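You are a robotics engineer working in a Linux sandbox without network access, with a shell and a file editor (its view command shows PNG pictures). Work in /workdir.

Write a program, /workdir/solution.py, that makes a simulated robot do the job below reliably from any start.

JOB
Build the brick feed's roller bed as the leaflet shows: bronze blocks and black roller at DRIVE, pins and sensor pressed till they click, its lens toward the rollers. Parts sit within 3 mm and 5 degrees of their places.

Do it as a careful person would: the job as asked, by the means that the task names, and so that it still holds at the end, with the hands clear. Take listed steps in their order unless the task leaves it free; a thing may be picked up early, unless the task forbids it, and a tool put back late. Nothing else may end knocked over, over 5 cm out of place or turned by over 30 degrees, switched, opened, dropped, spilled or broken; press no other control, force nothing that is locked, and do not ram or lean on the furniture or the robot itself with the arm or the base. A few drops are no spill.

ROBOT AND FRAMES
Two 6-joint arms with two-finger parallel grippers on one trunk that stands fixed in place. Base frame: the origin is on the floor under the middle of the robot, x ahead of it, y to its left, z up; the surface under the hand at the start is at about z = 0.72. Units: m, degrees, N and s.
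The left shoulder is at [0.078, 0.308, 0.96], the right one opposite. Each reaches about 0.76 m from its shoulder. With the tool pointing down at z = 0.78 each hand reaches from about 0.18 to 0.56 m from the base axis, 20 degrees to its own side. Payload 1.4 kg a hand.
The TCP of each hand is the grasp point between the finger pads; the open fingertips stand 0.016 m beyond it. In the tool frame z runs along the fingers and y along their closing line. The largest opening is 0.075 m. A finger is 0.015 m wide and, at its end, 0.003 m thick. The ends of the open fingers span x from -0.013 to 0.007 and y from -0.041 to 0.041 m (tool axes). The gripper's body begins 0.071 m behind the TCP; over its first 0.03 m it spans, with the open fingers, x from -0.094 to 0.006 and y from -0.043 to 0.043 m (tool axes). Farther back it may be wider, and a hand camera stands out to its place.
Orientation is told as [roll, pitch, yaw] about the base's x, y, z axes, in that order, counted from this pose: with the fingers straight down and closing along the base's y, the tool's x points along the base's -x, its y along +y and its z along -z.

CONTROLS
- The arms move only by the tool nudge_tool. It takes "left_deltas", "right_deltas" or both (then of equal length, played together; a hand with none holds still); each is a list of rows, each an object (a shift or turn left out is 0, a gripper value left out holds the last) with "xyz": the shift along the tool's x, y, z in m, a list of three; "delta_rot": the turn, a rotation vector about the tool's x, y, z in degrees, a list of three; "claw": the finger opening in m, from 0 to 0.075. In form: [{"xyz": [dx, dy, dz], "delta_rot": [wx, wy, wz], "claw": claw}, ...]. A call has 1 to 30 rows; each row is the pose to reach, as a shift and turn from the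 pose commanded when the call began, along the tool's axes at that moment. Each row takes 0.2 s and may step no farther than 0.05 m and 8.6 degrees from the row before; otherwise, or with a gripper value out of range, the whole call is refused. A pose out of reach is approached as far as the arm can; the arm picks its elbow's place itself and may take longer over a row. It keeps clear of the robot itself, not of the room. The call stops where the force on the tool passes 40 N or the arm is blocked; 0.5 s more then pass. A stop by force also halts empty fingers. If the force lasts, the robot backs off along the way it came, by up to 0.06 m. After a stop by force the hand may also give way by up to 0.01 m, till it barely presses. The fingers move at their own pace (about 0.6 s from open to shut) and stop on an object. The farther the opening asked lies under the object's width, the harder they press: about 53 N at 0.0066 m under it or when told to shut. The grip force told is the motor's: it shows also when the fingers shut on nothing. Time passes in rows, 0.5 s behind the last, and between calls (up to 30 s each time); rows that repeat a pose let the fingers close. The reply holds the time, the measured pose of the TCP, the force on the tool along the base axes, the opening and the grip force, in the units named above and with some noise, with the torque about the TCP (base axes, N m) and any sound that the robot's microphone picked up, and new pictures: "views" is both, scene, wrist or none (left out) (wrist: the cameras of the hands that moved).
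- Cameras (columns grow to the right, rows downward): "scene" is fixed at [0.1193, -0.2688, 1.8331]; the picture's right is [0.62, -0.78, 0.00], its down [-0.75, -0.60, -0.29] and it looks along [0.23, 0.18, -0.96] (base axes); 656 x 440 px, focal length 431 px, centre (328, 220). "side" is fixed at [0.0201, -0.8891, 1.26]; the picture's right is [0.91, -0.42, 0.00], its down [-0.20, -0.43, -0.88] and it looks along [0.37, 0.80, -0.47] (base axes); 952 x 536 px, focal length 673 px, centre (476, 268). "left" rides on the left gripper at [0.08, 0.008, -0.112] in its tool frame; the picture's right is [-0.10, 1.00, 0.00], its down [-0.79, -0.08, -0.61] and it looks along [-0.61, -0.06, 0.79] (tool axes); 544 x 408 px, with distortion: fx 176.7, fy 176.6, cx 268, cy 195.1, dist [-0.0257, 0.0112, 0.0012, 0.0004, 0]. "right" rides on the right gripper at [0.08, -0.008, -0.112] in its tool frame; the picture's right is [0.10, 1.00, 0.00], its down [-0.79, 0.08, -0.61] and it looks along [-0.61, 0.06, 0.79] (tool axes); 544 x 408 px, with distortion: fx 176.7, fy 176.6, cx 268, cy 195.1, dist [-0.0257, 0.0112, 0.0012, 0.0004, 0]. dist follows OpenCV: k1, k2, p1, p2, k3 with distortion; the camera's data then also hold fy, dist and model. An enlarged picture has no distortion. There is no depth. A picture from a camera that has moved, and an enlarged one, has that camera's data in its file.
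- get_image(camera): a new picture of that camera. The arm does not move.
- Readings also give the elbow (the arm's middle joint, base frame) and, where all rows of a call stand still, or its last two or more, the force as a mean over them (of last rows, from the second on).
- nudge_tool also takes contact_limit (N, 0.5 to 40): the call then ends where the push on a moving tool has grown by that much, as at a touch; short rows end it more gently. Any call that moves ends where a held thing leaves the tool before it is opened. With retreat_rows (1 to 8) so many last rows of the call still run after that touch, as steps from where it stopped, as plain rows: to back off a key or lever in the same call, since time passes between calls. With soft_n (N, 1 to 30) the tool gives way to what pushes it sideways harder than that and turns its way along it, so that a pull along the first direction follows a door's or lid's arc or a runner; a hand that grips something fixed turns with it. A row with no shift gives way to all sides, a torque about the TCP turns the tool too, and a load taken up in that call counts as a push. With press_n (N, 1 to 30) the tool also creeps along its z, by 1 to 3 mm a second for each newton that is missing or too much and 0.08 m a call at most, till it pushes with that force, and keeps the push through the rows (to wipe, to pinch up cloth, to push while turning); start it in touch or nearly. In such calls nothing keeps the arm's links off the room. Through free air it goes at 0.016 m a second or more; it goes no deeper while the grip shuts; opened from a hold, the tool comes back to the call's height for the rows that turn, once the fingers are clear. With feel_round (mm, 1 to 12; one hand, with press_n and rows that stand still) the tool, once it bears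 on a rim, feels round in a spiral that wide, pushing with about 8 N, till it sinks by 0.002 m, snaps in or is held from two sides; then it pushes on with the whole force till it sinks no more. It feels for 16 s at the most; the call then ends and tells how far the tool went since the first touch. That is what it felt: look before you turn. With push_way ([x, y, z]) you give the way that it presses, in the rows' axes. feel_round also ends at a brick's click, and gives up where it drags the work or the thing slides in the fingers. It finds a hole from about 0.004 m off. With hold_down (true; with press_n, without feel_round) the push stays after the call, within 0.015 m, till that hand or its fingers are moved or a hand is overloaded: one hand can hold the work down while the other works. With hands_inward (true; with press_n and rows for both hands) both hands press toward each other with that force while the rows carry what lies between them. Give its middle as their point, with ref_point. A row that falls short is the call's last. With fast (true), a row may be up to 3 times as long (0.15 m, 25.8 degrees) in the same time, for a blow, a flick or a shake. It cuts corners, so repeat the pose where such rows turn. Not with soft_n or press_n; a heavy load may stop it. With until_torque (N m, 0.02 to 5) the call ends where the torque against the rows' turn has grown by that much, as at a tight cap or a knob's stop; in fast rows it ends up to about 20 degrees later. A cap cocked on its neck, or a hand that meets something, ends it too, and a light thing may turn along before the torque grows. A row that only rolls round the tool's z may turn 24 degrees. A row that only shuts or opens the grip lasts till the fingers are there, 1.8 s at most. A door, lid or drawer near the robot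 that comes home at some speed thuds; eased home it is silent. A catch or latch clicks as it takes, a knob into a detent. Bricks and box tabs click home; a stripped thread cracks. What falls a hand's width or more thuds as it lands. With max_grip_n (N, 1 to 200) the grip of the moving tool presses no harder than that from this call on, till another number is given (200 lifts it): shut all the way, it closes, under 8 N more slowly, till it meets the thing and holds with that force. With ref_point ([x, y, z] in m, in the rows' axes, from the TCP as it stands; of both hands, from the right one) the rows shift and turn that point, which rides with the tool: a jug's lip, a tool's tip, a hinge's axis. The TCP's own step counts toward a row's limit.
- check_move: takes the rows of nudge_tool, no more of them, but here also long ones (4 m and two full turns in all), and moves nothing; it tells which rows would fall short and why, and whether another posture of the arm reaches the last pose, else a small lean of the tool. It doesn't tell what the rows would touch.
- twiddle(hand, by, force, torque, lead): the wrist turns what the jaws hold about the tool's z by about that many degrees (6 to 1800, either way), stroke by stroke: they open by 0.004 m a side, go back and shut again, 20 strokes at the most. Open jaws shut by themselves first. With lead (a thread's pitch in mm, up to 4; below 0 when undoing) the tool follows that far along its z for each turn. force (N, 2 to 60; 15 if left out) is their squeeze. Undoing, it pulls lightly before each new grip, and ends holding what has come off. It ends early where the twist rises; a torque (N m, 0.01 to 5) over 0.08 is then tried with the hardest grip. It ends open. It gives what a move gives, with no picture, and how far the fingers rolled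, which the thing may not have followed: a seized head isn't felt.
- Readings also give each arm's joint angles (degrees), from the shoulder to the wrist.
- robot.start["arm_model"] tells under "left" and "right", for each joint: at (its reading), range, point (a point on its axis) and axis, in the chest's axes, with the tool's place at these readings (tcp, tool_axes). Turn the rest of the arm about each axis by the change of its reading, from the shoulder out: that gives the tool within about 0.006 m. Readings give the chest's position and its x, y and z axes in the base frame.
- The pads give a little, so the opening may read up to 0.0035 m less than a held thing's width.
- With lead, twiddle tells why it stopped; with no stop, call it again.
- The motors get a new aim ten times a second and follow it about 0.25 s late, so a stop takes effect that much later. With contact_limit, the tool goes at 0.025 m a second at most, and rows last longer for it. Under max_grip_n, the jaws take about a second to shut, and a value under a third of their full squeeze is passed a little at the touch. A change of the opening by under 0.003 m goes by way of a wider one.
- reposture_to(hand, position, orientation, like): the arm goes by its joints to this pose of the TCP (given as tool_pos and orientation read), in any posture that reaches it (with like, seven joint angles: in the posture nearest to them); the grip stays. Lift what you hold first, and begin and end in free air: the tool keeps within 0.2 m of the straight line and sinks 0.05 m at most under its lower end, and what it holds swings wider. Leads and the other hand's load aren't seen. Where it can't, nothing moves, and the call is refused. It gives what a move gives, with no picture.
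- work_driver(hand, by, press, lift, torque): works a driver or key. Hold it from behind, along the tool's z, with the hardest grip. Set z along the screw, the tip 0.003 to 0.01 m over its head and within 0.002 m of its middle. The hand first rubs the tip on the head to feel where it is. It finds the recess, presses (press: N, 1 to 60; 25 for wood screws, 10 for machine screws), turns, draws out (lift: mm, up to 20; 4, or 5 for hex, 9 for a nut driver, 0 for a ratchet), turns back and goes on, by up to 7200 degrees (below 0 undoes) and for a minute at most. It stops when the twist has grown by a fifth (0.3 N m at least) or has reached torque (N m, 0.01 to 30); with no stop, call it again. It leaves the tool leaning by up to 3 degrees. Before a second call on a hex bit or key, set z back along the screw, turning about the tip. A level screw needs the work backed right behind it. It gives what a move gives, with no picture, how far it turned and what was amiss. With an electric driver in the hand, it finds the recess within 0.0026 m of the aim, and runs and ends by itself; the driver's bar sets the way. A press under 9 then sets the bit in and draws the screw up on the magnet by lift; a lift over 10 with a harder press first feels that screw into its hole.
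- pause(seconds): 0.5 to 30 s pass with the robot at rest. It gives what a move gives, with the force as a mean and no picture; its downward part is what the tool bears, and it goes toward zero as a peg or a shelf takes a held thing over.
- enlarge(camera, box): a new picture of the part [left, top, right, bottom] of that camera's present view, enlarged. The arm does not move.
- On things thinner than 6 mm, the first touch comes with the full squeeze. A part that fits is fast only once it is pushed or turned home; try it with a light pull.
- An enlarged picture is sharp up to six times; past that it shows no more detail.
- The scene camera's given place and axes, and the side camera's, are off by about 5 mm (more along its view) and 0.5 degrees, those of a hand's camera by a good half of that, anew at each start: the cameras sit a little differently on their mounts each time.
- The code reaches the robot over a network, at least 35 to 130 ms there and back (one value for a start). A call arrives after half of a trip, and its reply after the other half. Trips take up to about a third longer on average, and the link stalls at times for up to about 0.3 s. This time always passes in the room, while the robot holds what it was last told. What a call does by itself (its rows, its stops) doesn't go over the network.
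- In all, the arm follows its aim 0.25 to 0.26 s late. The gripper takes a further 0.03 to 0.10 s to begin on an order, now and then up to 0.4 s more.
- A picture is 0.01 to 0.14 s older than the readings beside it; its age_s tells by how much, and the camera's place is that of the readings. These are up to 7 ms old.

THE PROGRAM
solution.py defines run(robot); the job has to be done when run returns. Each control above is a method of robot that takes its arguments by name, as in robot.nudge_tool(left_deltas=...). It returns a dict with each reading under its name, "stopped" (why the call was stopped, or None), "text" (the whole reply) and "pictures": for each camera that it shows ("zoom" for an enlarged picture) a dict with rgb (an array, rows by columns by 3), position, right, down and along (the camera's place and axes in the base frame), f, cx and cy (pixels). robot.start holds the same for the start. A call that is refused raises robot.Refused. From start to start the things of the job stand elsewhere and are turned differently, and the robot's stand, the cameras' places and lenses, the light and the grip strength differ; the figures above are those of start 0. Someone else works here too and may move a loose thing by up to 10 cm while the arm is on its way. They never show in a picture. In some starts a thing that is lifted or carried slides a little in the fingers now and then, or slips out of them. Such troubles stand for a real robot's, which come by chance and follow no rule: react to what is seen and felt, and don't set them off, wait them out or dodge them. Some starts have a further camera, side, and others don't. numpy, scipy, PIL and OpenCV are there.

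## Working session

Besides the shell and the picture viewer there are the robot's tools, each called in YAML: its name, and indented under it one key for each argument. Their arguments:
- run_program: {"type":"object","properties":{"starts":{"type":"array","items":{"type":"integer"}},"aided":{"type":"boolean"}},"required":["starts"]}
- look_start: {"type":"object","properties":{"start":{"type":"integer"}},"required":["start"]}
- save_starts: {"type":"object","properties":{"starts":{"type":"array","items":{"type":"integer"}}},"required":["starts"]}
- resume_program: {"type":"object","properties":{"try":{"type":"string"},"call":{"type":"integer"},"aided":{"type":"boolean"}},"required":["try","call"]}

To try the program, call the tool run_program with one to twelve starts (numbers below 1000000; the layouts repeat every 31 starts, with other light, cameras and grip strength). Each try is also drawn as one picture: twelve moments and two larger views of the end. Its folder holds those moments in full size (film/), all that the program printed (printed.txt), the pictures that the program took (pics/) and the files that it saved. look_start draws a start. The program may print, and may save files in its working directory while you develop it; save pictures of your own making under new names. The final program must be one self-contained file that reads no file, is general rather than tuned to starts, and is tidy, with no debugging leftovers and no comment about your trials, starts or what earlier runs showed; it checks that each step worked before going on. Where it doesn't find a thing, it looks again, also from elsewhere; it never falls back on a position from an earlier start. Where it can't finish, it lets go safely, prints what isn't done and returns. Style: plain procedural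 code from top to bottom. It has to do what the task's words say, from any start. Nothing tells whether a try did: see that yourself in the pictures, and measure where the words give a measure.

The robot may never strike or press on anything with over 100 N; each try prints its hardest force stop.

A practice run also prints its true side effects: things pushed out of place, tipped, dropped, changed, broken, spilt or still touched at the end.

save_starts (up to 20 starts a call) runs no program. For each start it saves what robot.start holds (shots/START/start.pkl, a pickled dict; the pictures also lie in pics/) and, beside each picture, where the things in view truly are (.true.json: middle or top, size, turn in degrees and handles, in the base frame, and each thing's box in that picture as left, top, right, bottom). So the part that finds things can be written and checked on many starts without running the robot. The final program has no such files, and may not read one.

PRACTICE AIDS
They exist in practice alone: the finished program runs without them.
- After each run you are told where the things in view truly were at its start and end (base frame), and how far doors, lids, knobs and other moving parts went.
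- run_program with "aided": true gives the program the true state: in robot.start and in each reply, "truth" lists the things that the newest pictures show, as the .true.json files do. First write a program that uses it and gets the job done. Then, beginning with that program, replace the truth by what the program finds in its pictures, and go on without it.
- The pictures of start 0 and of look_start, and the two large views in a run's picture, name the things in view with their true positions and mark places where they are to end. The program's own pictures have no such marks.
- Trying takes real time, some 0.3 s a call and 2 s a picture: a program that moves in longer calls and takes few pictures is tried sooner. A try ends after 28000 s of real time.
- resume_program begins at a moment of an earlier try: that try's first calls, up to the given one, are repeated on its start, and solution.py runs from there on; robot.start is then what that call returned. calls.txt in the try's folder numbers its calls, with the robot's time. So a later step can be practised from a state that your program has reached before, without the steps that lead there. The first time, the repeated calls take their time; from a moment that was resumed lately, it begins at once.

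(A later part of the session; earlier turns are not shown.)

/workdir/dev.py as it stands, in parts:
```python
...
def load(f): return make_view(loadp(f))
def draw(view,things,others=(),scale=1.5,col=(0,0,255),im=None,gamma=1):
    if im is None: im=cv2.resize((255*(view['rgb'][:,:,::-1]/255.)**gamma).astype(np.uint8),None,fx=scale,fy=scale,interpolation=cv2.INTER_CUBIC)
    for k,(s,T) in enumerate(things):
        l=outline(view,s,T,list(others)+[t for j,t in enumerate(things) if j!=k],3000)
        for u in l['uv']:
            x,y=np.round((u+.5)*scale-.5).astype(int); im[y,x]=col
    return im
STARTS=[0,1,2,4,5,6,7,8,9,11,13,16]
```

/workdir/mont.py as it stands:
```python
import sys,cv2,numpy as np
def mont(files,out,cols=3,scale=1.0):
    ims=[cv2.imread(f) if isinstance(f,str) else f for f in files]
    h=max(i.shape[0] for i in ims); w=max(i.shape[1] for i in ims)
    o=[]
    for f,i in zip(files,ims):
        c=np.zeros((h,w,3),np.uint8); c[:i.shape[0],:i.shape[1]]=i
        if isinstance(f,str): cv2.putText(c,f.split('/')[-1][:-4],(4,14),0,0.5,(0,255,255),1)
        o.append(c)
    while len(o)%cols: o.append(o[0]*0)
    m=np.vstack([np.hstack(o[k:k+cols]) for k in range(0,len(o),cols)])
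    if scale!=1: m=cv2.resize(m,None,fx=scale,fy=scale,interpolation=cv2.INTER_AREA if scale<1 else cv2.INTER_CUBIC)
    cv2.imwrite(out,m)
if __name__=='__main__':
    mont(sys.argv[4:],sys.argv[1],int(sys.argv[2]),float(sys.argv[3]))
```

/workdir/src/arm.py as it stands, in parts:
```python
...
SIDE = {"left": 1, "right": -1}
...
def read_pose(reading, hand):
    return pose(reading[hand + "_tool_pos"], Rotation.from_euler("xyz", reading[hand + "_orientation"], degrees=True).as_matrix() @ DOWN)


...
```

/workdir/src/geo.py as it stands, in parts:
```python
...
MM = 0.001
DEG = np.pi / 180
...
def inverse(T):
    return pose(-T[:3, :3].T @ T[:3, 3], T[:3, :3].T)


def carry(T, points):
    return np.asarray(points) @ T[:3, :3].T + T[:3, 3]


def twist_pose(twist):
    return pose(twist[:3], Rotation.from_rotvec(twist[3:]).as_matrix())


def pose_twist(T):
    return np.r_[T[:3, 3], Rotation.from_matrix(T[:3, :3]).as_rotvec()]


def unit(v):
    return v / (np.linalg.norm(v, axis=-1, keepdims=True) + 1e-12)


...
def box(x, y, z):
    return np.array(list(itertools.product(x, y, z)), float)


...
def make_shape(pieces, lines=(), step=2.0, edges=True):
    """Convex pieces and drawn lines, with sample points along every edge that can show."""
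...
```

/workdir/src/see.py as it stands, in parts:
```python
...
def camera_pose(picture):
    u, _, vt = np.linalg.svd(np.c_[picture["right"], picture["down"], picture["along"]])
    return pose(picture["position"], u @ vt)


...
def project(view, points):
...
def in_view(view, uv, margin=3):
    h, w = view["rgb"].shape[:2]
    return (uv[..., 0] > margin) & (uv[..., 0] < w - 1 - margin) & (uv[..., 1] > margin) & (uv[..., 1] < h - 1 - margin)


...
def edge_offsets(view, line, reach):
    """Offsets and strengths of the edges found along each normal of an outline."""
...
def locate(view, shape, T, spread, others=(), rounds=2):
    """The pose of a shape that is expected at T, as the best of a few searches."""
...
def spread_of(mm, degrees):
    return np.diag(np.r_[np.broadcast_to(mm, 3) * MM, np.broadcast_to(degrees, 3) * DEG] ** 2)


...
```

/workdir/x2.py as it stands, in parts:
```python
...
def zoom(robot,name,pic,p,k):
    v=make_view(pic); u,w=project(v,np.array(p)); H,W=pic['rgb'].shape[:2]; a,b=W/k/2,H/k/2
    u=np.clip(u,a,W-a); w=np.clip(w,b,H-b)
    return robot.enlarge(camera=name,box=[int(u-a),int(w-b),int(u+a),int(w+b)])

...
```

```bash
cd /workdir; cat x2.py; cat dev.py; cat t.py
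```

```text
import pickle,time
LOG=[]; AIM={}
def send(robot,hand,path,claw=None,**kw):
    back=inverse(chain(hand,AIM[hand])[0]); rows=[]
    for q in path:
        t=pose_twist(back@chain(hand,q)[0]); rows.append({'xyz':t[:3].tolist(),'delta_rot':(t[3:]/DEG).tolist()})
        if claw is not None: rows[-1]['claw']=claw
    r=robot.nudge_tool(**{hand+'_deltas':rows},**kw); AIM[hand]=np.array(path[-1],float)
    return r
def move(robot,hand,q,claw=None,**kw):
    q0=AIM[hand]; d=pose_twist(inverse(chain(hand,q0)[0])@chain(hand,q)[0])
    n=int(max(np.abs(q-q0).max()/4,np.linalg.norm(d[:3])/0.03,np.linalg.norm(d[3:])/DEG/5))+1
    path=[q0+(q-q0)*(k+1)/n for k in range(n)]+[q]
    for k in range(0,len(path),20): r=send(robot,hand,path[k:k+20],claw,**(kw if k+20>=len(path) else {}))
    return r
def tool(p,yaw=0,lean=0): return pose(p)@turn(EZ,yaw)@turn(EY,-lean)@pose(axes=DOWN)
def zoom(robot,name,pic,p,k):
    v=make_view(pic); u,w=project(v,np.array(p)); H,W=pic['rgb'].shape[:2]; a,b=W/k/2,H/k/2
    u=np.clip(u,a,W-a); w=np.clip(w,b,H-b)
    return robot.enlarge(camera=name,box=[int(u-a),int(w-b),int(u+a),int(w+b)])

def keep(p): return {k:v for k,v in p.items()}
def sharp_view(robot,camera,wide,corners,zoom):
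    view=make_view(wide); h,w=wide['rgb'].shape[:2]
    hull=cv2.convexHull(project(view,corners).astype(np.float32))
    low,high=np.maximum(hull.min((0,1)),0),np.minimum(hull.max((0,1)),(w,h))
    size=np.array([w,h])/zoom; count=np.ceil((high-low)/(size-3)).astype(int); tiles=[]
    for i,j in np.ndindex(*count):
        a=np.clip(low+(size-3)*(i,j),0,(w,h)-size); b=a+size
        if cv2.intersectConvexConvex(hull,np.float32([a,(b[0],a[1]),b,(a[0],b[1])]))[0]>20:
            tiles.append(robot.enlarge(camera=camera,box=[int(v) for v in (*a,*b)])['pictures']['zoom'])
    return tiles
def run(robot):
    for h in SIDE: AIM[h]=read_joints(robot.start,h)
    PARK=np.array([-55.,15,95,70,90,0]); D={'truth':robot.start.get('truth')}
    for h in SIDE: move(robot,h,PARK)
    D['wide']=robot.get_image(camera='scene')['pictures']['scene']
    D['tiles']=sharp_view(robot,'scene',D['wide'],box((0.15,0.85),(-0.65,0.5),(0.72,)),4)
    D['fingers']=[]
    for h in SIDE:
        q=joints_for(h,tool((0.36,0.3*SIDE[h],0.93),0,10))[0]
        for claw,k in ((0.075,3.5),(0.025,6)):
            r=move(robot,h,q,claw=claw); r=send(robot,h,[q]*3,views='wrist'); H=read_pose(r,h)
            z=zoom(robot,h,r['pictures'][h],H[:3,3],k)
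            D['fingers'].append((h,H,z[h+'_width'],r['pictures'][h],z['pictures']['zoom']))
    pickle.dump(D,open('data.pkl','wb'))
import json,pickle,glob,sys,time,os
for _f in ('geo','see','arm','things','survey'):
    if os.path.exists(f'/workdir/src/{_f}.py'): exec(compile(open(f'/workdir/src/{_f}.py').read(),f'src/{_f}.py','exec'))
from mont import mont
np.set_printoptions(suppress=True,linewidth=200,precision=2)
def loadp(f):
    c=json.load(open(f[:-4]+'.json')); c['rgb']=cv2.imread(f)[:,:,::-1].copy(); return c
def load(f): return make_view(loadp(f))
def draw(view,things,others=(),scale=1.5,col=(0,0,255),im=None,gamma=1):
    if im is None: im=cv2.resize((255*(view['rgb'][:,:,::-1]/255.)**gamma).astype(np.uint8),None,fx=scale,fy=scale,interpolation=cv2.INTER_CUBIC)
    for k,(s,T) in enumerate(things):
        l=outline(view,s,T,list(others)+[t for j,t in enumerate(things) if j!=k],3000)
        for u in l['uv']:
            x,y=np.round((u+.5)*scale-.5).astype(int); im[y,x]=col
    return im
STARTS=[0,1,2,4,5,6,7,8,9,11,13,16]
exec(open('dev.py').read())
ims=[]
for s in (map(int,sys.argv[1:]) if sys.argv[1:] else STARTS):
    WORLD['bench colour']={}
    v=pickle.load(open(f'/tmp/sv{s}.pkl','rb')); _,F,tr=pickle.load(open(f'/tmp/lv{s}.pkl','rb')); t0=time.time()
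    m=colour_masks(v,'scene'); T=find_frame(v,m); v['T']=F@inverse(T)@v['T']; t1=time.time()
    cube=box(*[(-60,60)]*3)*MM; blind=silhouette(v,[({'pieces':[np.vstack([cube+np.array(a)*(1,k,1),cube+np.array(b)*(1,k,1)]) for k in (1,-1) for a,b in (((.06,.3,.9),(.11,.37,1.216)),((.11,.37,1.216),(.255,.58,1.19)),((.255,.58,1.19),(.23,.54,.99)))]},np.eye(4))])
    fr={'kind':'frame','shape':FRAME,'T':F}
    th=find_things(v,'scene',{k:KINDS[k]['count'] for k in KINDS},[fr],blind)
    print(s,'%.1f %.1f s'%(t1-t0,time.time()-t1),len(th),' '.join('%s%d'%(t['kind'][0],100*t['sure']) for t in th))
    er=[]
    for t in tr:
        if 'pin' in t['name']: continue
        b=min(th,key=lambda x:np.linalg.norm(x['T'][:3,3]-t['centre'])); er.append(np.abs(b['T'][:3,3]-t['centre']).max()/MM)
        if b['T'][2,2]<0.9 and 'roller' not in t['name']: er[-1]=-99
    print('    ',np.round(er).astype(int),[int(np.degrees(np.arccos(t['T'][2,2]))) for t in th if t['kind'] in('pin','sensor')],[int((t['T'][2,3]-BENCH)/MM) for t in th if t['kind'] in('pin','sensor')])
    pickle.dump((v['T'],F,th),open(f'/tmp/th{s}.pkl','wb'))
    im=draw(v,solids(th),solids([fr]),1,(255,0,255)); p,c=large_areas(v,m,blind); im[p|c,0]=255; im[m['bench'],1]//=2
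    g=np.stack(np.meshgrid(F[1,3]+np.arange(0.42,-0.4,-0.001),np.arange(0.82,0.2,-0.001)),-1)[...,::-1]
    ims.append(sample(im,project(v,np.dstack([g,np.full(g.shape[:2],0.72)]))))
mont(ims[:4],'pics/a.png',2)
```

View /workdir/start0/pics/000_side.png

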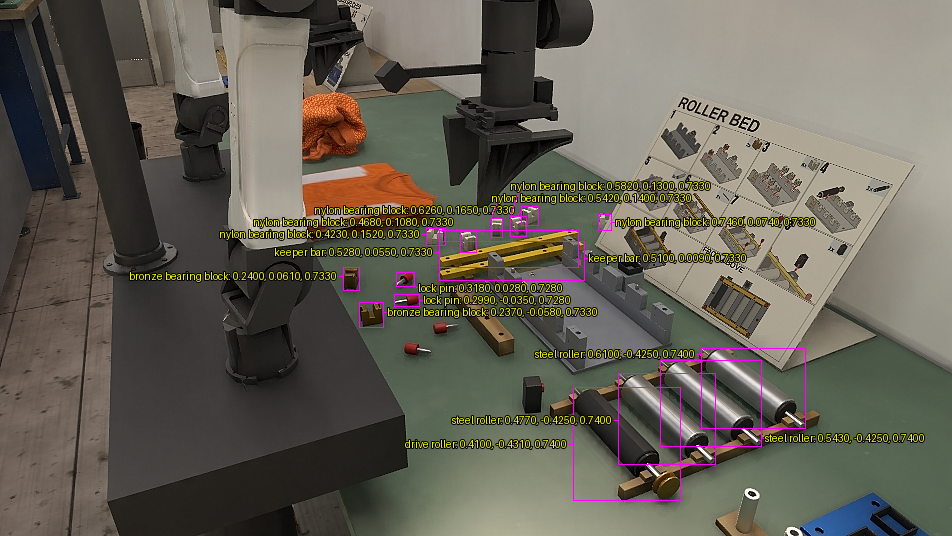

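```bash
cd /workdir; export OMP_NUM_THREADS=1; timeout 500 python t.py 0 4 8 13; cat err2.py | head -70; ls runs | head -50; cat mont.py
```

```text
0 2.6 13.9 s 19 h118 d125 s122 s99 s85 b138 b125 p129 p125 p119 p114 b127 b126 n133 n132 n131 n127 n126 n126
     [1 1 0 0 1 1 1 2 6 5 1 1 2 1] [90, 88, 90, 90] [7, 7, 7, 7]
4 2.3 11.2 s 19 h120 d126 s129 s119 s106 b139 b135 s129 p132 p129 p119 b135 b129 n136 n136 n135 n135 n134 n132
     [0 1 0 1 1 0 1 1 5 1 2 2 1 1] [0, 89, 88, 89] [19, 7, 7, 7]
8 2.9 9.1 s 19 h140 d120 s130 s124 s120 b138 b137 s128 p135 p132 p123 p122 b128 b118 n135 n133 n132 n130 n128
     [  0   1   0   0   0 -99 162   1   6   1   0   0   1   0] [0, 90, 90, 89, 89] [19, 7, 7, 7, 7]
13 2.4 19.3 s 19 h105 s127 s126 s124 b138 b138 s96 p138 p136 p133 p132 b123 b119 n136 n135 n134 n133 n133 n132
     [ 0  1  1  1  1  0  2  1 42  0  0  0  1  1] [88, 89, 88, 90, 89] [9, 7, 7, 7, 7]
exec(open('fitdims.py').read().split("if __name__")[0])
import kin,sys
np.set_printoptions(suppress=True,linewidth=200,precision=2)
def chain(h,q):
    s=1 if h=='left' else -1
    pts=np.array([[0.06,0.3*s,0.92],[0.08,0.3*s,0.96],[0.08,0.3*s,1.224],[0.325,0.3*s,1.284],[0.325,0.3*s,1.21],[0.325,0.3*s,1.17]])
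    ax=np.array([[0,0,-s],[0,1,0],[0,1,0],[0,1,0],[s,0,0],[0,0,s]],float)
    T=np.eye(4); P=[];A=[];Ts=[]
    for p,a,d in zip(pts,ax,np.array(q)-[0,0,90,90,90,0]):
        P.append(carry(T,p)); A.append(T[:3,:3]@a); T=T@pose(p)@turn(a,d)@pose(-p); Ts.append(T)
    H=T@pose((0.281,0.3*s,1.0437),kin.R0)
    P=np.array(P);A=np.array(A)
    J=np.vstack([np.cross(A,H[:3,3]-P).T,A.T])
    coms=[(1,carry(Ts[1],(0.08,0.3*s,1.09)),1.2),(2,carry(Ts[2],(0.2,0.3*s,1.27)),1.0),(3,carry(Ts[3],(0.325,0.3*s,1.23)),0.45),(5,carry(Ts[5],(0.32,0.3*s,1.14)),0.9)]
    tau=np.array([sum(np.cross(c-P[j],[0,0,-9.8*m])@A[j] for k,c,m in coms if k>=j) for j in range(6)])
    return H,J,tau
if __name__=='__main__':
  for run in sys.argv[1:]:
    res=pickle.load(open(f'runs/{run}/err.pkl','rb'))
    for mode in ('off','off+grav','off+grav+dir','off+grav+lin','all'):
      for hand in ('right','left'):
        A=[];b=[]
        for h,H,Ht,s,q,cmd,v in res:
            if h!=hand: continue
            q=kin.ik(h,H[:3,3],H[:3,:3])[0][[0,1,3,4,5,6]]; qc=kin.ik(h,cmd[1],cmd[2])[0][[0,1,3,4,5,6]]
            H2,J,tau=chain(h,q); e=pose_twist(inverse(H)@Ht); R=H[:3,:3]; B=np.block([[R,0*R],[0*R,R]])
            cols=[J*DEG,B*np.r_[[MM]*3,[DEG]*3]*np.r_[2,2,2,.3,.3,.3],np.vstack([np.eye(3)*MM,np.zeros((3,3))])]
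            if 'grav' in mode or mode=='all': cols.append(J*DEG*tau*0.3)
            if 'dir' in mode or mode=='all': cols.append(J*DEG*np.clip((qc-q)/0.3,-1,1)*0.2)
            if 'lin' in mode or mode=='all': cols.append(J*DEG*(q-[35,45,70,45,100,40])/60*0.5)
            W=np.r_[[1/MM/0.5]*3,[1/DEG/0.15]*3]
            A.append(np.hstack(cols)*W[:,None]); b.append(B@e*W)
        A=np.vstack(A); b=np.concatenate(b)
        x=np.linalg.solve(A.T@A+np.eye(A.shape[1])/4,A.T@b); r=((b-A@x).reshape(-1,6)/W)/np.r_[[MM]*3,[DEG]*3]
        print(run,mode,hand,'rms',r.std(0)); print('     off',x[:6],'cam',x[6:12]*np.r_[2,2,2,.3,.3,.3],'F',x[12:15],x[15:]*0.3)
002_start3
003_start3
004_start3
005_start17
005_start3
006_start17
006_start3
007_start3
008_start0
008_start1
008_start11
008_start13
008_start16
008_start2
008_start4
008_start5
008_start6
008_start7
008_start8
008_start9
import sys,cv2,numpy as np
def mont(files,out,cols=3,scale=1.0):
    ims=[cv2.imread(f) if isinstance(f,str) else f for f in files]
    h=max(i.shape[0] for i in ims); w=max(i.shape[1] for i in ims)
    o=[]
    for f,i in zip(files,ims):
        c=np.zeros((h,w,3),np.uint8); c[:i.shape[0],:i.shape[1]]=i
        if isinstance(f,str): cv2.putText(c,f.split('/')[-1][:-4],(4,14),0,0.5,(0,255,255),1)
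        o.append(c)
    while len(o)%cols: o.append(o[0]*0)
    m=np.vstack([np.hstack(o[k:k+cols]) for k in range(0,len(o),cols)])
    if scale!=1: m=cv2.resize(m,None,fx=scale,fy=scale,interpolation=cv2.INTER_AREA if scale<1 else cv2.INTER_CUBIC)
    cv2.imwrite(out,m)
if __name__=='__main__':
    mont(sys.argv[4:],sys.argv[1],int(sys.argv[2]),float(sys.argv[3]))
```

```bash
cd /workdir; ls runs/008_start0/pics | tail -6; ls runs/005_start3/pics | tail -30 | tr '\n' ' '; cat fitdims.py | head -60; cat > f1.py <<'E'
exec(open('dev.py').read())
ims=[]
for s in (0,5,9,16):
    fs=sorted(glob.glob(f'runs/008_start{s}/pics/*zoom.png')); v=load(fs[-1]); ims.append((255*(v['rgb'][:,:,::-1]/255.)**0.7).astype(np.uint8))
mont(ims,'pics/a.png',2)
E
python f1.py
```

```text
020_zoom.json
020_zoom.png
022_left.json
022_left.png
024_zoom.json
024_zoom.png
122_left.json 122_left.png 123_left.json 123_left.png 147_left.json 147_left.png 148_left.json 148_left.png 149_left.json 149_left.png 150_left.json 150_left.png 152_left.json 152_left.png 153_left.json 153_left.png 154_left.json 154_left.png 155_left.json 155_left.png 157_left.json 157_left.png 158_left.json 158_left.png 159_left.json 159_left.png 160_left.json 160_left.png 183_left.json 183_left.png exec(open('src/geo.py').read()); exec(open('src/see.py').read())
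import json,pickle
def load(f):
    c=json.load(open(f[:-4]+'.json')); c['rgb']=cv2.imread(f)[:,:,::-1].copy(); return make_view(c)
def draw(view,things,others=(),scale=1.5,col=(0,0,255),im=None):
    if im is None: im=cv2.resize(view['rgb'][:,:,::-1].copy(),None,fx=scale,fy=scale,interpolation=cv2.INTER_CUBIC)
    for k,(s,T) in enumerate(things):
        l=outline(view,s,T,list(others)+[t for j,t in enumerate(things) if j!=k],3000)
        for u in l['uv']:
            x,y=np.round((u+.5)*scale-.5).astype(int); im[y,x]=col
    return im
def pfit(views,build,P,free,T0s,sig=(6,4,3,2,1.5,1,1),step=2.0,planar=False):
    """fit dims (shared) and one pose per group; views: list of (view,group)"""
    P=dict(P); Ts=dict(T0s); groups=sorted(Ts)
    for s in sig:
        sh=make_shape(*build(P),step=step)
        pcs,lines=build(P); V=np.vstack(list(pcs)+list(lines))*MM
        dV=[(np.vstack(sum(map(list,build({**P,k:P[k]+0.01})),[]))*MM-V)/0.01 for k in free]
        # motion of sample: from the nearest collinear vertices
        D=np.zeros((len(sh['points']),3,len(free)))
        for i,(p,t) in enumerate(zip(sh['points'],sh['tangent'])):
            r=V-p; al=r@t; on=np.linalg.norm(r-al[:,None]*t,axis=1)<1e-7
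            a=np.flatnonzero(on&(al>0)); b=np.flatnonzero(on&(al<0))
            a=a[np.argmin(al[a])]; b=b[np.argmax(al[b])]; w=-al[b]/(al[a]-al[b])
            for j in range(len(free)): D[i,:,j]=w*dV[j][a]+(1-w)*dV[j][b]
        n=6*len(groups)+len(free); rows=[]
        for v,g in views:
            l=outline(v,sh,Ts[g],[],2500); off,st=edge_offsets(v,l,int(3*s)+1)
            J=np.zeros((len(off),n)); k=6*groups.index(g)
            m=np.einsum('ni,nij->nj',l['normal'],l['motion']); J[:,k:k+6]=m
            J[:,6*len(groups):]=np.einsum('ni,nij->nj',m[:,:3],D[l['index']])
            rows.append((J,off,st))
        J,off,st=[np.vstack(x) for x in zip(*rows)]
        x=np.zeros(n); pr=np.r_[np.tile([1/.01**2]*3+[1/.03**2]*3,len(groups)),np.full(len(free),1/1.**2)]
        for it in range(10):
            w=st*np.exp(-0.5*((off-(J@x)[:,None])/s)**2); W=w.sum(1); y=(w*off).sum(1)/(W+1e-9); W=W/(W+0.15)/s**2
            x=np.linalg.solve(J.T@(J*W[:,None])+np.diag(pr),J.T@(W*y))
        for k,g in enumerate(groups): Ts[g]=Ts[g]@twist_pose(x[6*k:6*k+6])
        for j,k in enumerate(free): P[k]+=x[6*len(groups)+j]
        print(s,'inl',np.round((W*s*s>0.4).mean(),2),{k:round(float(P[k]),2) for k in free})
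    return P,Ts,make_shape(*build(P),step=step/2)
def frame(P):
    g=type('G',(),P)
    pcs=[box((-g.px,g.px),(-g.py,g.py),(0,g.pz))]; lines=[]
    for s in (-1,1):
        x=(s*g.wx-g.t/2,s*g.wx+g.t/2)
        pcs.append(box(x,(-g.L,g.L),(g.pz,g.sb)))
        for y0,y1,c0,c1 in [(-g.L,-g.s2-g.sw/2,0,1),(-g.s2+g.sw/2,-g.s1-g.sw/2,1,1),(-g.s1+g.sw/2,g.s1-g.sw/2,1,1),(g.s1+g.sw/2,g.s2-g.sw/2,1,1),(g.s2+g.sw/2,g.L,1,0)]:
            pcs.append(np.vstack([box(x,(y0,y1),(g.sb,g.H-g.cz)),box(x,(y0+c0*g.cy,y1-c1*g.cy),(g.H,))]))
        for e in (-1,1):
            lines.append(ring(s*g.wx,e*g.hy,g.H,g.hr))
            pcs.append(rod([(g.H,g.dr),(g.d1,g.dr),(g.d2,g.dr2)],at=(s*g.wx,e*g.dy,0),sides=12))
    pcs.append(box((g.q0,g.q1),(-g.qy,g.qy),(0,g.qz)))
    pcs.append(box((g.k0,g.k1),(-g.ky,g.ky),(g.qz,g.kz)))
    return pcs,lines
if __name__=='__main__':
    P=dict(px=82,py=135,pz=4,wx=70,t=11.5,L=134,sb=28,s1=30,s2=90,sw=24.5,H=54,cy=1.5,cz=2,hy=122,hr=3.3,dr=3,d1=59,d2=62,dr2=1.5,dy=60,q0=78,q1=116,qy=16,qz=48,k0=87,k1=114,ky=14,kz=59)
    views=[(load(f'runs/003_start3/pics/{k:03d}_zoom.png'),0) for k in (5,6,7)]+[(load(f'runs/004_start3/pics/{k:03d}_zoom.png'),1) for k in (1,2,3)]
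    T=pose((0.5187,-0.0622,0.7215))
    P1,Ts,sh=pfit(views,frame,P,[],{0:T,1:T},sig=(6,4,3))
```

View /workdir/pics/a.png

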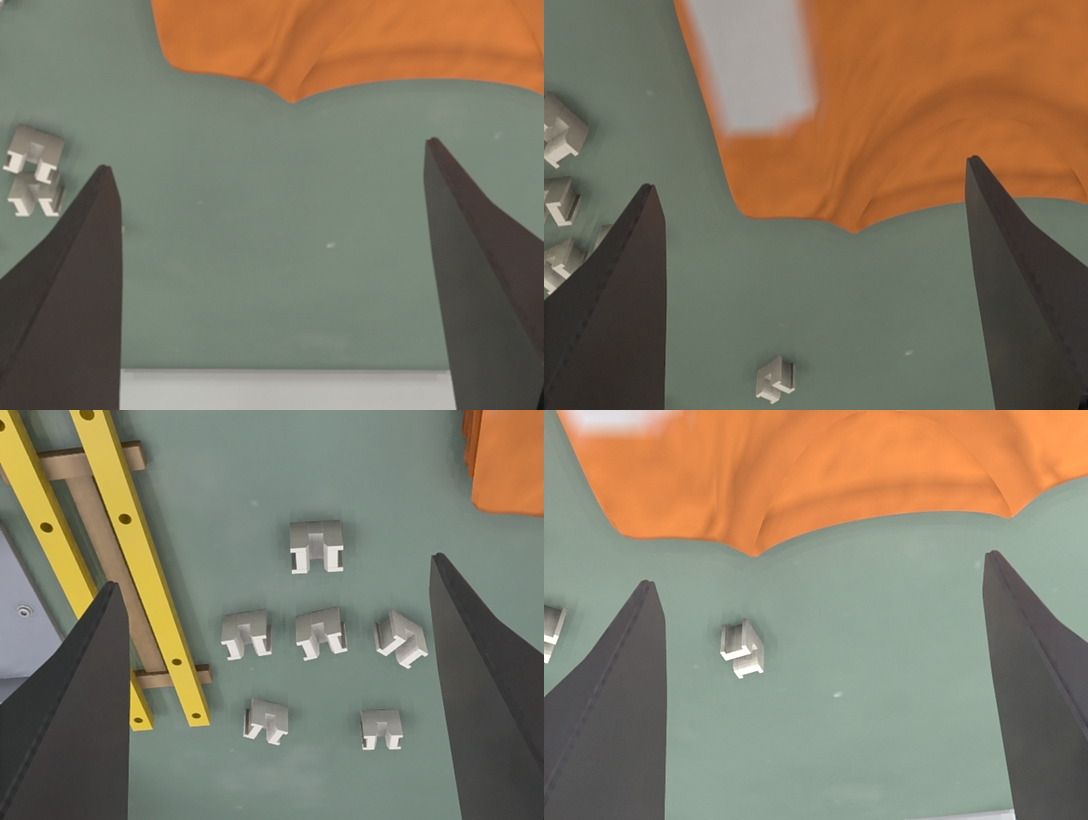

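```bash
cd /workdir; cat > f1.py <<'E'
exec(open('dev.py').read())
from scipy.optimize import least_squares
def lines(p,w=75):
    x0,z0,x1,x2,t0,t1,z3,t2,zb=p; out=[]
    for s in (-1,1):
        h=w/2; out.append(np.array([(x2,s*h,-20),(x1,s*h,zb),(x0,s*h,z0),(x0,s*(h+t0),z0),(x0,s*(h+t1),z3),(x0,s*(h+t2),-25)]))
    return out
p=np.array([7,16,-6,-45,2,5,-5,13,16.]); V=[];Ts=[]
for s in STARTS:
    d='runs/008_start%d/pics/'%s; v=load(sorted(glob.glob(d+'*zoom.png'))[-1]); w=load(sorted(glob.glob(d+'*left.png'))[-1])
    R=np.c_[[-0.10,1.0,0],[-0.79,-0.08,-0.61],[-0.61,-0.06,0.79]]
    st=pickle.load(open(f'shots/0/start.pkl','rb')); M=inverse(read_pose(st,'left'))@camera_pose(st['pictures']['left'])
    v['T']=M@inverse(w['T'])@v['T']; V.append(v)
print(M*[1,1,1,1000]); print(pose_twist(M)[3:]/DEG)
def shape(p): return make_shape([box((-1,1),(-1,1),(-300,-299))],lines(p),step=0.6)
sh=shape(p); Ts=[locate(v,sh,np.eye(4),spread_of(2.5,0.3))[0] for v in V]
def pts(p):
    P=[];Tn=[]
    for l in lines(p):
        for (a,b),n in zip(zip(l[:-1],l[1:]),(40,15,2,25,30)):
            for k in range(n): P.append(a+(b-a)*(k+.5)/n); Tn.append(unit(b-a))
    return np.array(P)*MM,np.array(Tn)
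x=np.r_[p,np.concatenate([pose_twist(T)/np.r_[[MM]*3,[DEG]*3] for T in Ts])]
def TT(x,k): return twist_pose(x[9+6*k:15+6*k]*np.r_[[MM]*3,[DEG]*3])
for wd in (4,3,2,1.5,1,1):
    obs=[];P,Tn=pts(x[:9])
    for k,v in enumerate(V):
        T=TT(x,k); uv=project(v,carry(T,P)); al=unit(project(v,carry(T,P+1e-4*Tn))-uv); n=np.c_[-al[:,1],al[:,0]]
        off,stg=edge_offsets(v,{'uv':uv,'normal':n},int(3*wd)+1); wgt=stg**2*np.exp(-.5*(off/wd)**2); tot=wgt.sum(1)
        obs.append((uv+n*((wgt*off).sum(1)/(tot+1e-9))[:,None],n,(tot>0.1)*in_view(v,uv)))
    def res(x):
        P,_=pts(x[:9]); r=[((project(v,carry(TT(x,k),P))-o[0])*o[1]).sum(1)*o[2]/1.0 for k,(v,o) in enumerate(zip(V,obs))]
        return np.r_[np.concatenate(r),(x[9:].reshape(-1,6)/[2.5,2.5,2.5,.25,.25,.25]).ravel(),(x[1]-16)/0.3,(x[0]-7)/0.3]
    r=least_squares(res,x,loss='soft_l1'); x=r.x; print(wd,x[:9],np.std(r.fun))
X=x[9:].reshape(-1,6); print(X.mean(0),X.std(0)); print(X)
sh=shape(x[:9]); mont([draw(V[k],[(sh,TT(x,k))],gamma=0.6,scale=1.3) for k in (0,4)],'pics/a.png',2)
E
python f1.py
```

```text
[[  -0.1    -0.79   -0.61   80.46]
 [   1.     -0.08   -0.06    8.22]
 [   0.     -0.61    0.79 -111.8 ]
 [   0.      0.      0.   1000.  ]]
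[-28.54 -31.53  91.72]
4 [  6.99  13.45  -5.7  -28.32   2.14   6.38 -10.01  11.81  15.16] 1.1091323755726297
3 [  6.94  14.88  -5.38 -31.46   2.46   7.25 -11.23  12.7   15.89] 0.5485875387105
2 [  6.93  15.41  -5.46 -31.5    2.57   7.41 -11.27  13.13  15.95] 0.4904216253634223
1.5 [  6.92  15.43  -5.5  -31.3    2.61   7.47 -11.34  13.19  15.7 ] 0.4829552710655448
1 [  6.92  15.46  -5.55 -31.27   2.62   7.48 -11.36  13.21  15.53] 0.47004087813833045
1 [  6.92  15.48  -5.61 -31.28   2.61   7.48 -11.37  13.2   15.48] 0.46278141092145697
[-0.77 -0.32 -2.51 -0.02 -0.13 -0.12] [1.83 1.33 1.98 0.14 0.16 0.15]
[[ 0.05 -1.04 -1.48  0.1  -0.22  0.08]
 [-3.63  0.01 -2.48 -0.1  -0.14  0.05]
 [-1.06 -2.59 -2.83  0.17 -0.13 -0.24]
 [ 1.71  0.2  -2.11 -0.06 -0.22 -0.18]
 [-3.66 -2.64 -2.42  0.11 -0.35 -0.21]
 [-1.55  0.06 -1.12 -0.14 -0.03  0.08]
 [-2.14  1.76 -0.05 -0.19  0.14  0.06]
 [ 0.11 -1.21 -2.95 -0.01  0.15 -0.25]
 [-2.12 -0.57 -2.04 -0.07 -0.33 -0.21]
 [ 0.81  1.37 -2.59 -0.3  -0.1  -0.04]
 [ 0.13 -0.1  -1.54  0.16 -0.29 -0.38]
 [ 2.15  0.91 -8.55  0.04 -0.02 -0.15]]
```

View /workdir/pics/a.png

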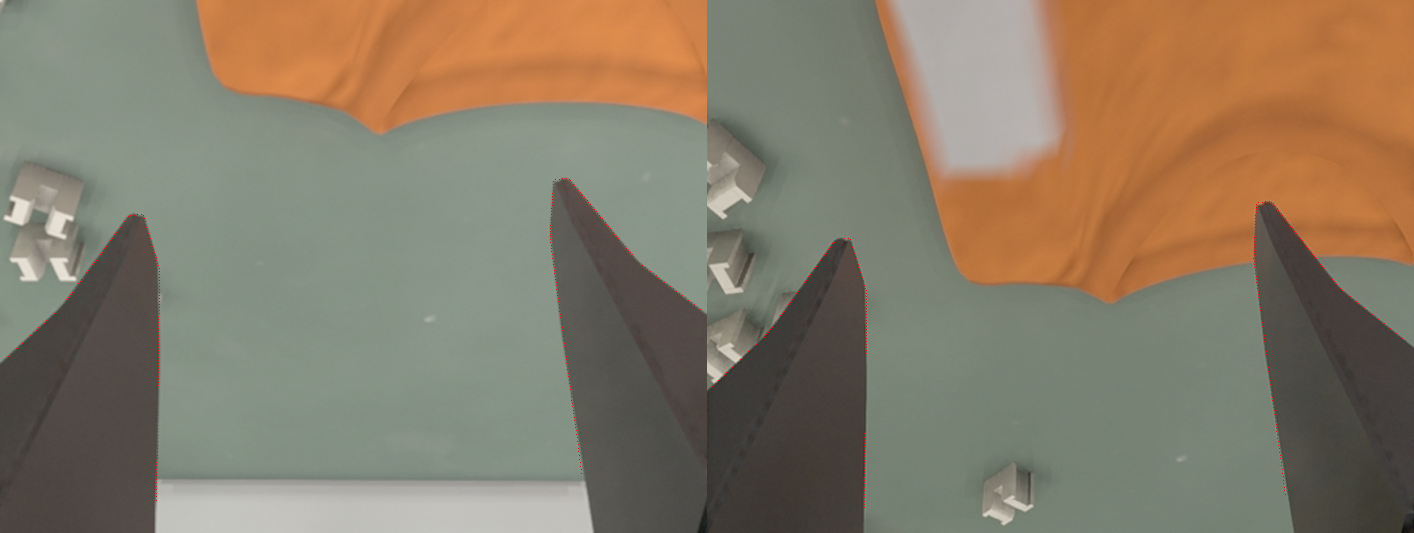

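```bash
cd /workdir; cat > t2.py <<'E'
exec(open('dev.py').read())
for s in range(0,20,3):
    st=pickle.load(open(f'shots/{s}/start.pkl','rb'))
    print(s,[ (pose_twist(inverse(read_pose(st,h))@camera_pose(st['pictures'][h]))/np.r_[[MM]*3,[DEG]*3],round(st['pictures'][h]['f'],1)) for h in SIDE],list(st['pictures']))
print([k for k in st if k not in('pictures','arm_model','text')])
E
python t2.py; sed -i "s#shots/0/start.pkl#shots/{s}/start.pkl#; s#h=w/2;#h=w/2+0.5;#" f1.py; python f1.py | tail -15; cat runs/007_start3/calls.txt | head -12 | cut -c1-260
```

```text
0 [(array([  80.46,    8.22, -111.8 ,  -28.54,  -31.53,   91.72]), 176.7), (array([  79.92,   -7.93, -111.49,  -30.66,  -27.8 ,   81.13]), 176.7)] ['scene', 'right', 'left', 'side']
3 [(array([  79.47,    8.  , -111.84,  -28.43,  -31.43,   91.87]), 176.7), (array([  80.09,   -7.61, -111.83,  -30.5 ,  -27.78,   81.19]), 176.7)] ['scene', 'right', 'left', 'side']
6 [(array([  80.4 ,    7.72, -111.96,  -28.49,  -31.37,   91.79]), 176.7), (array([  80.  ,   -7.76, -111.41,  -30.64,  -27.8 ,   81.13]), 176.7)] ['scene', 'right', 'left', 'side']
9 [(array([  80.77,    7.71, -111.92,  -28.36,  -31.38,   91.77]), 176.7), (array([  80.08,   -8.05, -111.36,  -30.52,  -27.72,   81.12]), 176.7)] ['scene', 'right', 'left', 'side']
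12 [(array([  79.51,    8.37, -112.27,  -28.44,  -31.32,   91.77]), 176.7), (array([  80.61,   -7.68, -111.46,  -30.58,  -27.77,   81.11]), 176.7)] ['scene', 'right', 'left', 'side']
15 [(array([  79.6 ,    7.58, -111.94,  -28.48,  -31.39,   91.74]), 176.7), (array([  79.84,   -7.86, -111.33,  -30.5 ,  -27.72,   81.14]), 176.7)] ['scene', 'right', 'left', 'side']
18 [(array([  80.32,    7.7 , -112.06,  -28.45,  -31.36,   91.79]), 176.7), (array([  79.92,   -7.98, -111.66,  -30.54,  -27.74,   81.06]), 176.7)] ['scene', 'right', 'left', 'side']
['stopped', 'time', 'left_tool_pos', 'left_orientation', 'left_force', 'left_ft_torque', 'left_width', 'left_grip_force', 'left_joint angles', 'left_elbow', 'right_tool_pos', 'right_orientation', 'right_force', 'right_ft_torque', 'right_width', 'right_grip_force', 'right_joint angles', 'right_elbow', 'chest position', 'chest axes']
1 [  6.82  15.85  -5.82 -32.03   2.65   7.52 -11.45  13.15  15.98] 0.4663710159671513
1 [  6.82  15.86  -5.88 -32.03   2.64   7.52 -11.48  13.14  15.91] 0.4595645488189216
[-1.51 -0.79 -1.22 -0.05 -0.15 -0.09] [1.91 1.28 1.91 0.16 0.18 0.16]
[[-0.77 -1.16 -0.21  0.12 -0.41  0.09]
 [-4.91 -0.21 -1.06 -0.15 -0.12  0.05]
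 [-1.46 -3.24 -1.53  0.2  -0.13 -0.24]
 [ 0.29 -0.08 -1.07 -0.08 -0.31 -0.15]
 [-5.04 -2.46 -1.36  0.03 -0.37 -0.18]
 [-2.18 -0.4   0.21 -0.2  -0.08  0.11]
 [-2.38  1.06  1.01 -0.21  0.13  0.11]
 [-0.49 -1.81 -1.43 -0.03  0.11 -0.21]
 [-2.24 -1.22 -0.6  -0.05 -0.32 -0.2 ]
 [ 0.29  1.26 -1.21 -0.37 -0.04  0.02]
 [-0.81 -1.27 -0.38  0.21 -0.25 -0.43]
 [ 1.55  0.1  -7.07 -0.06  0.04 -0.05]]
1 3.0 s nudge_tool
2 6.0 s nudge_tool
3 10.5 s nudge_tool
4 12.1 s nudge_tool
5 13.6 s nudge_tool
6 15.2 s nudge_tool
7 16.7 s nudge_tool
8 18.3 s nudge_tool
9 19.1 s nudge_tool
10 19.8 s nudge_tool
11 20.6 s nudge_tool
12 21.3 s nudge_tool
```

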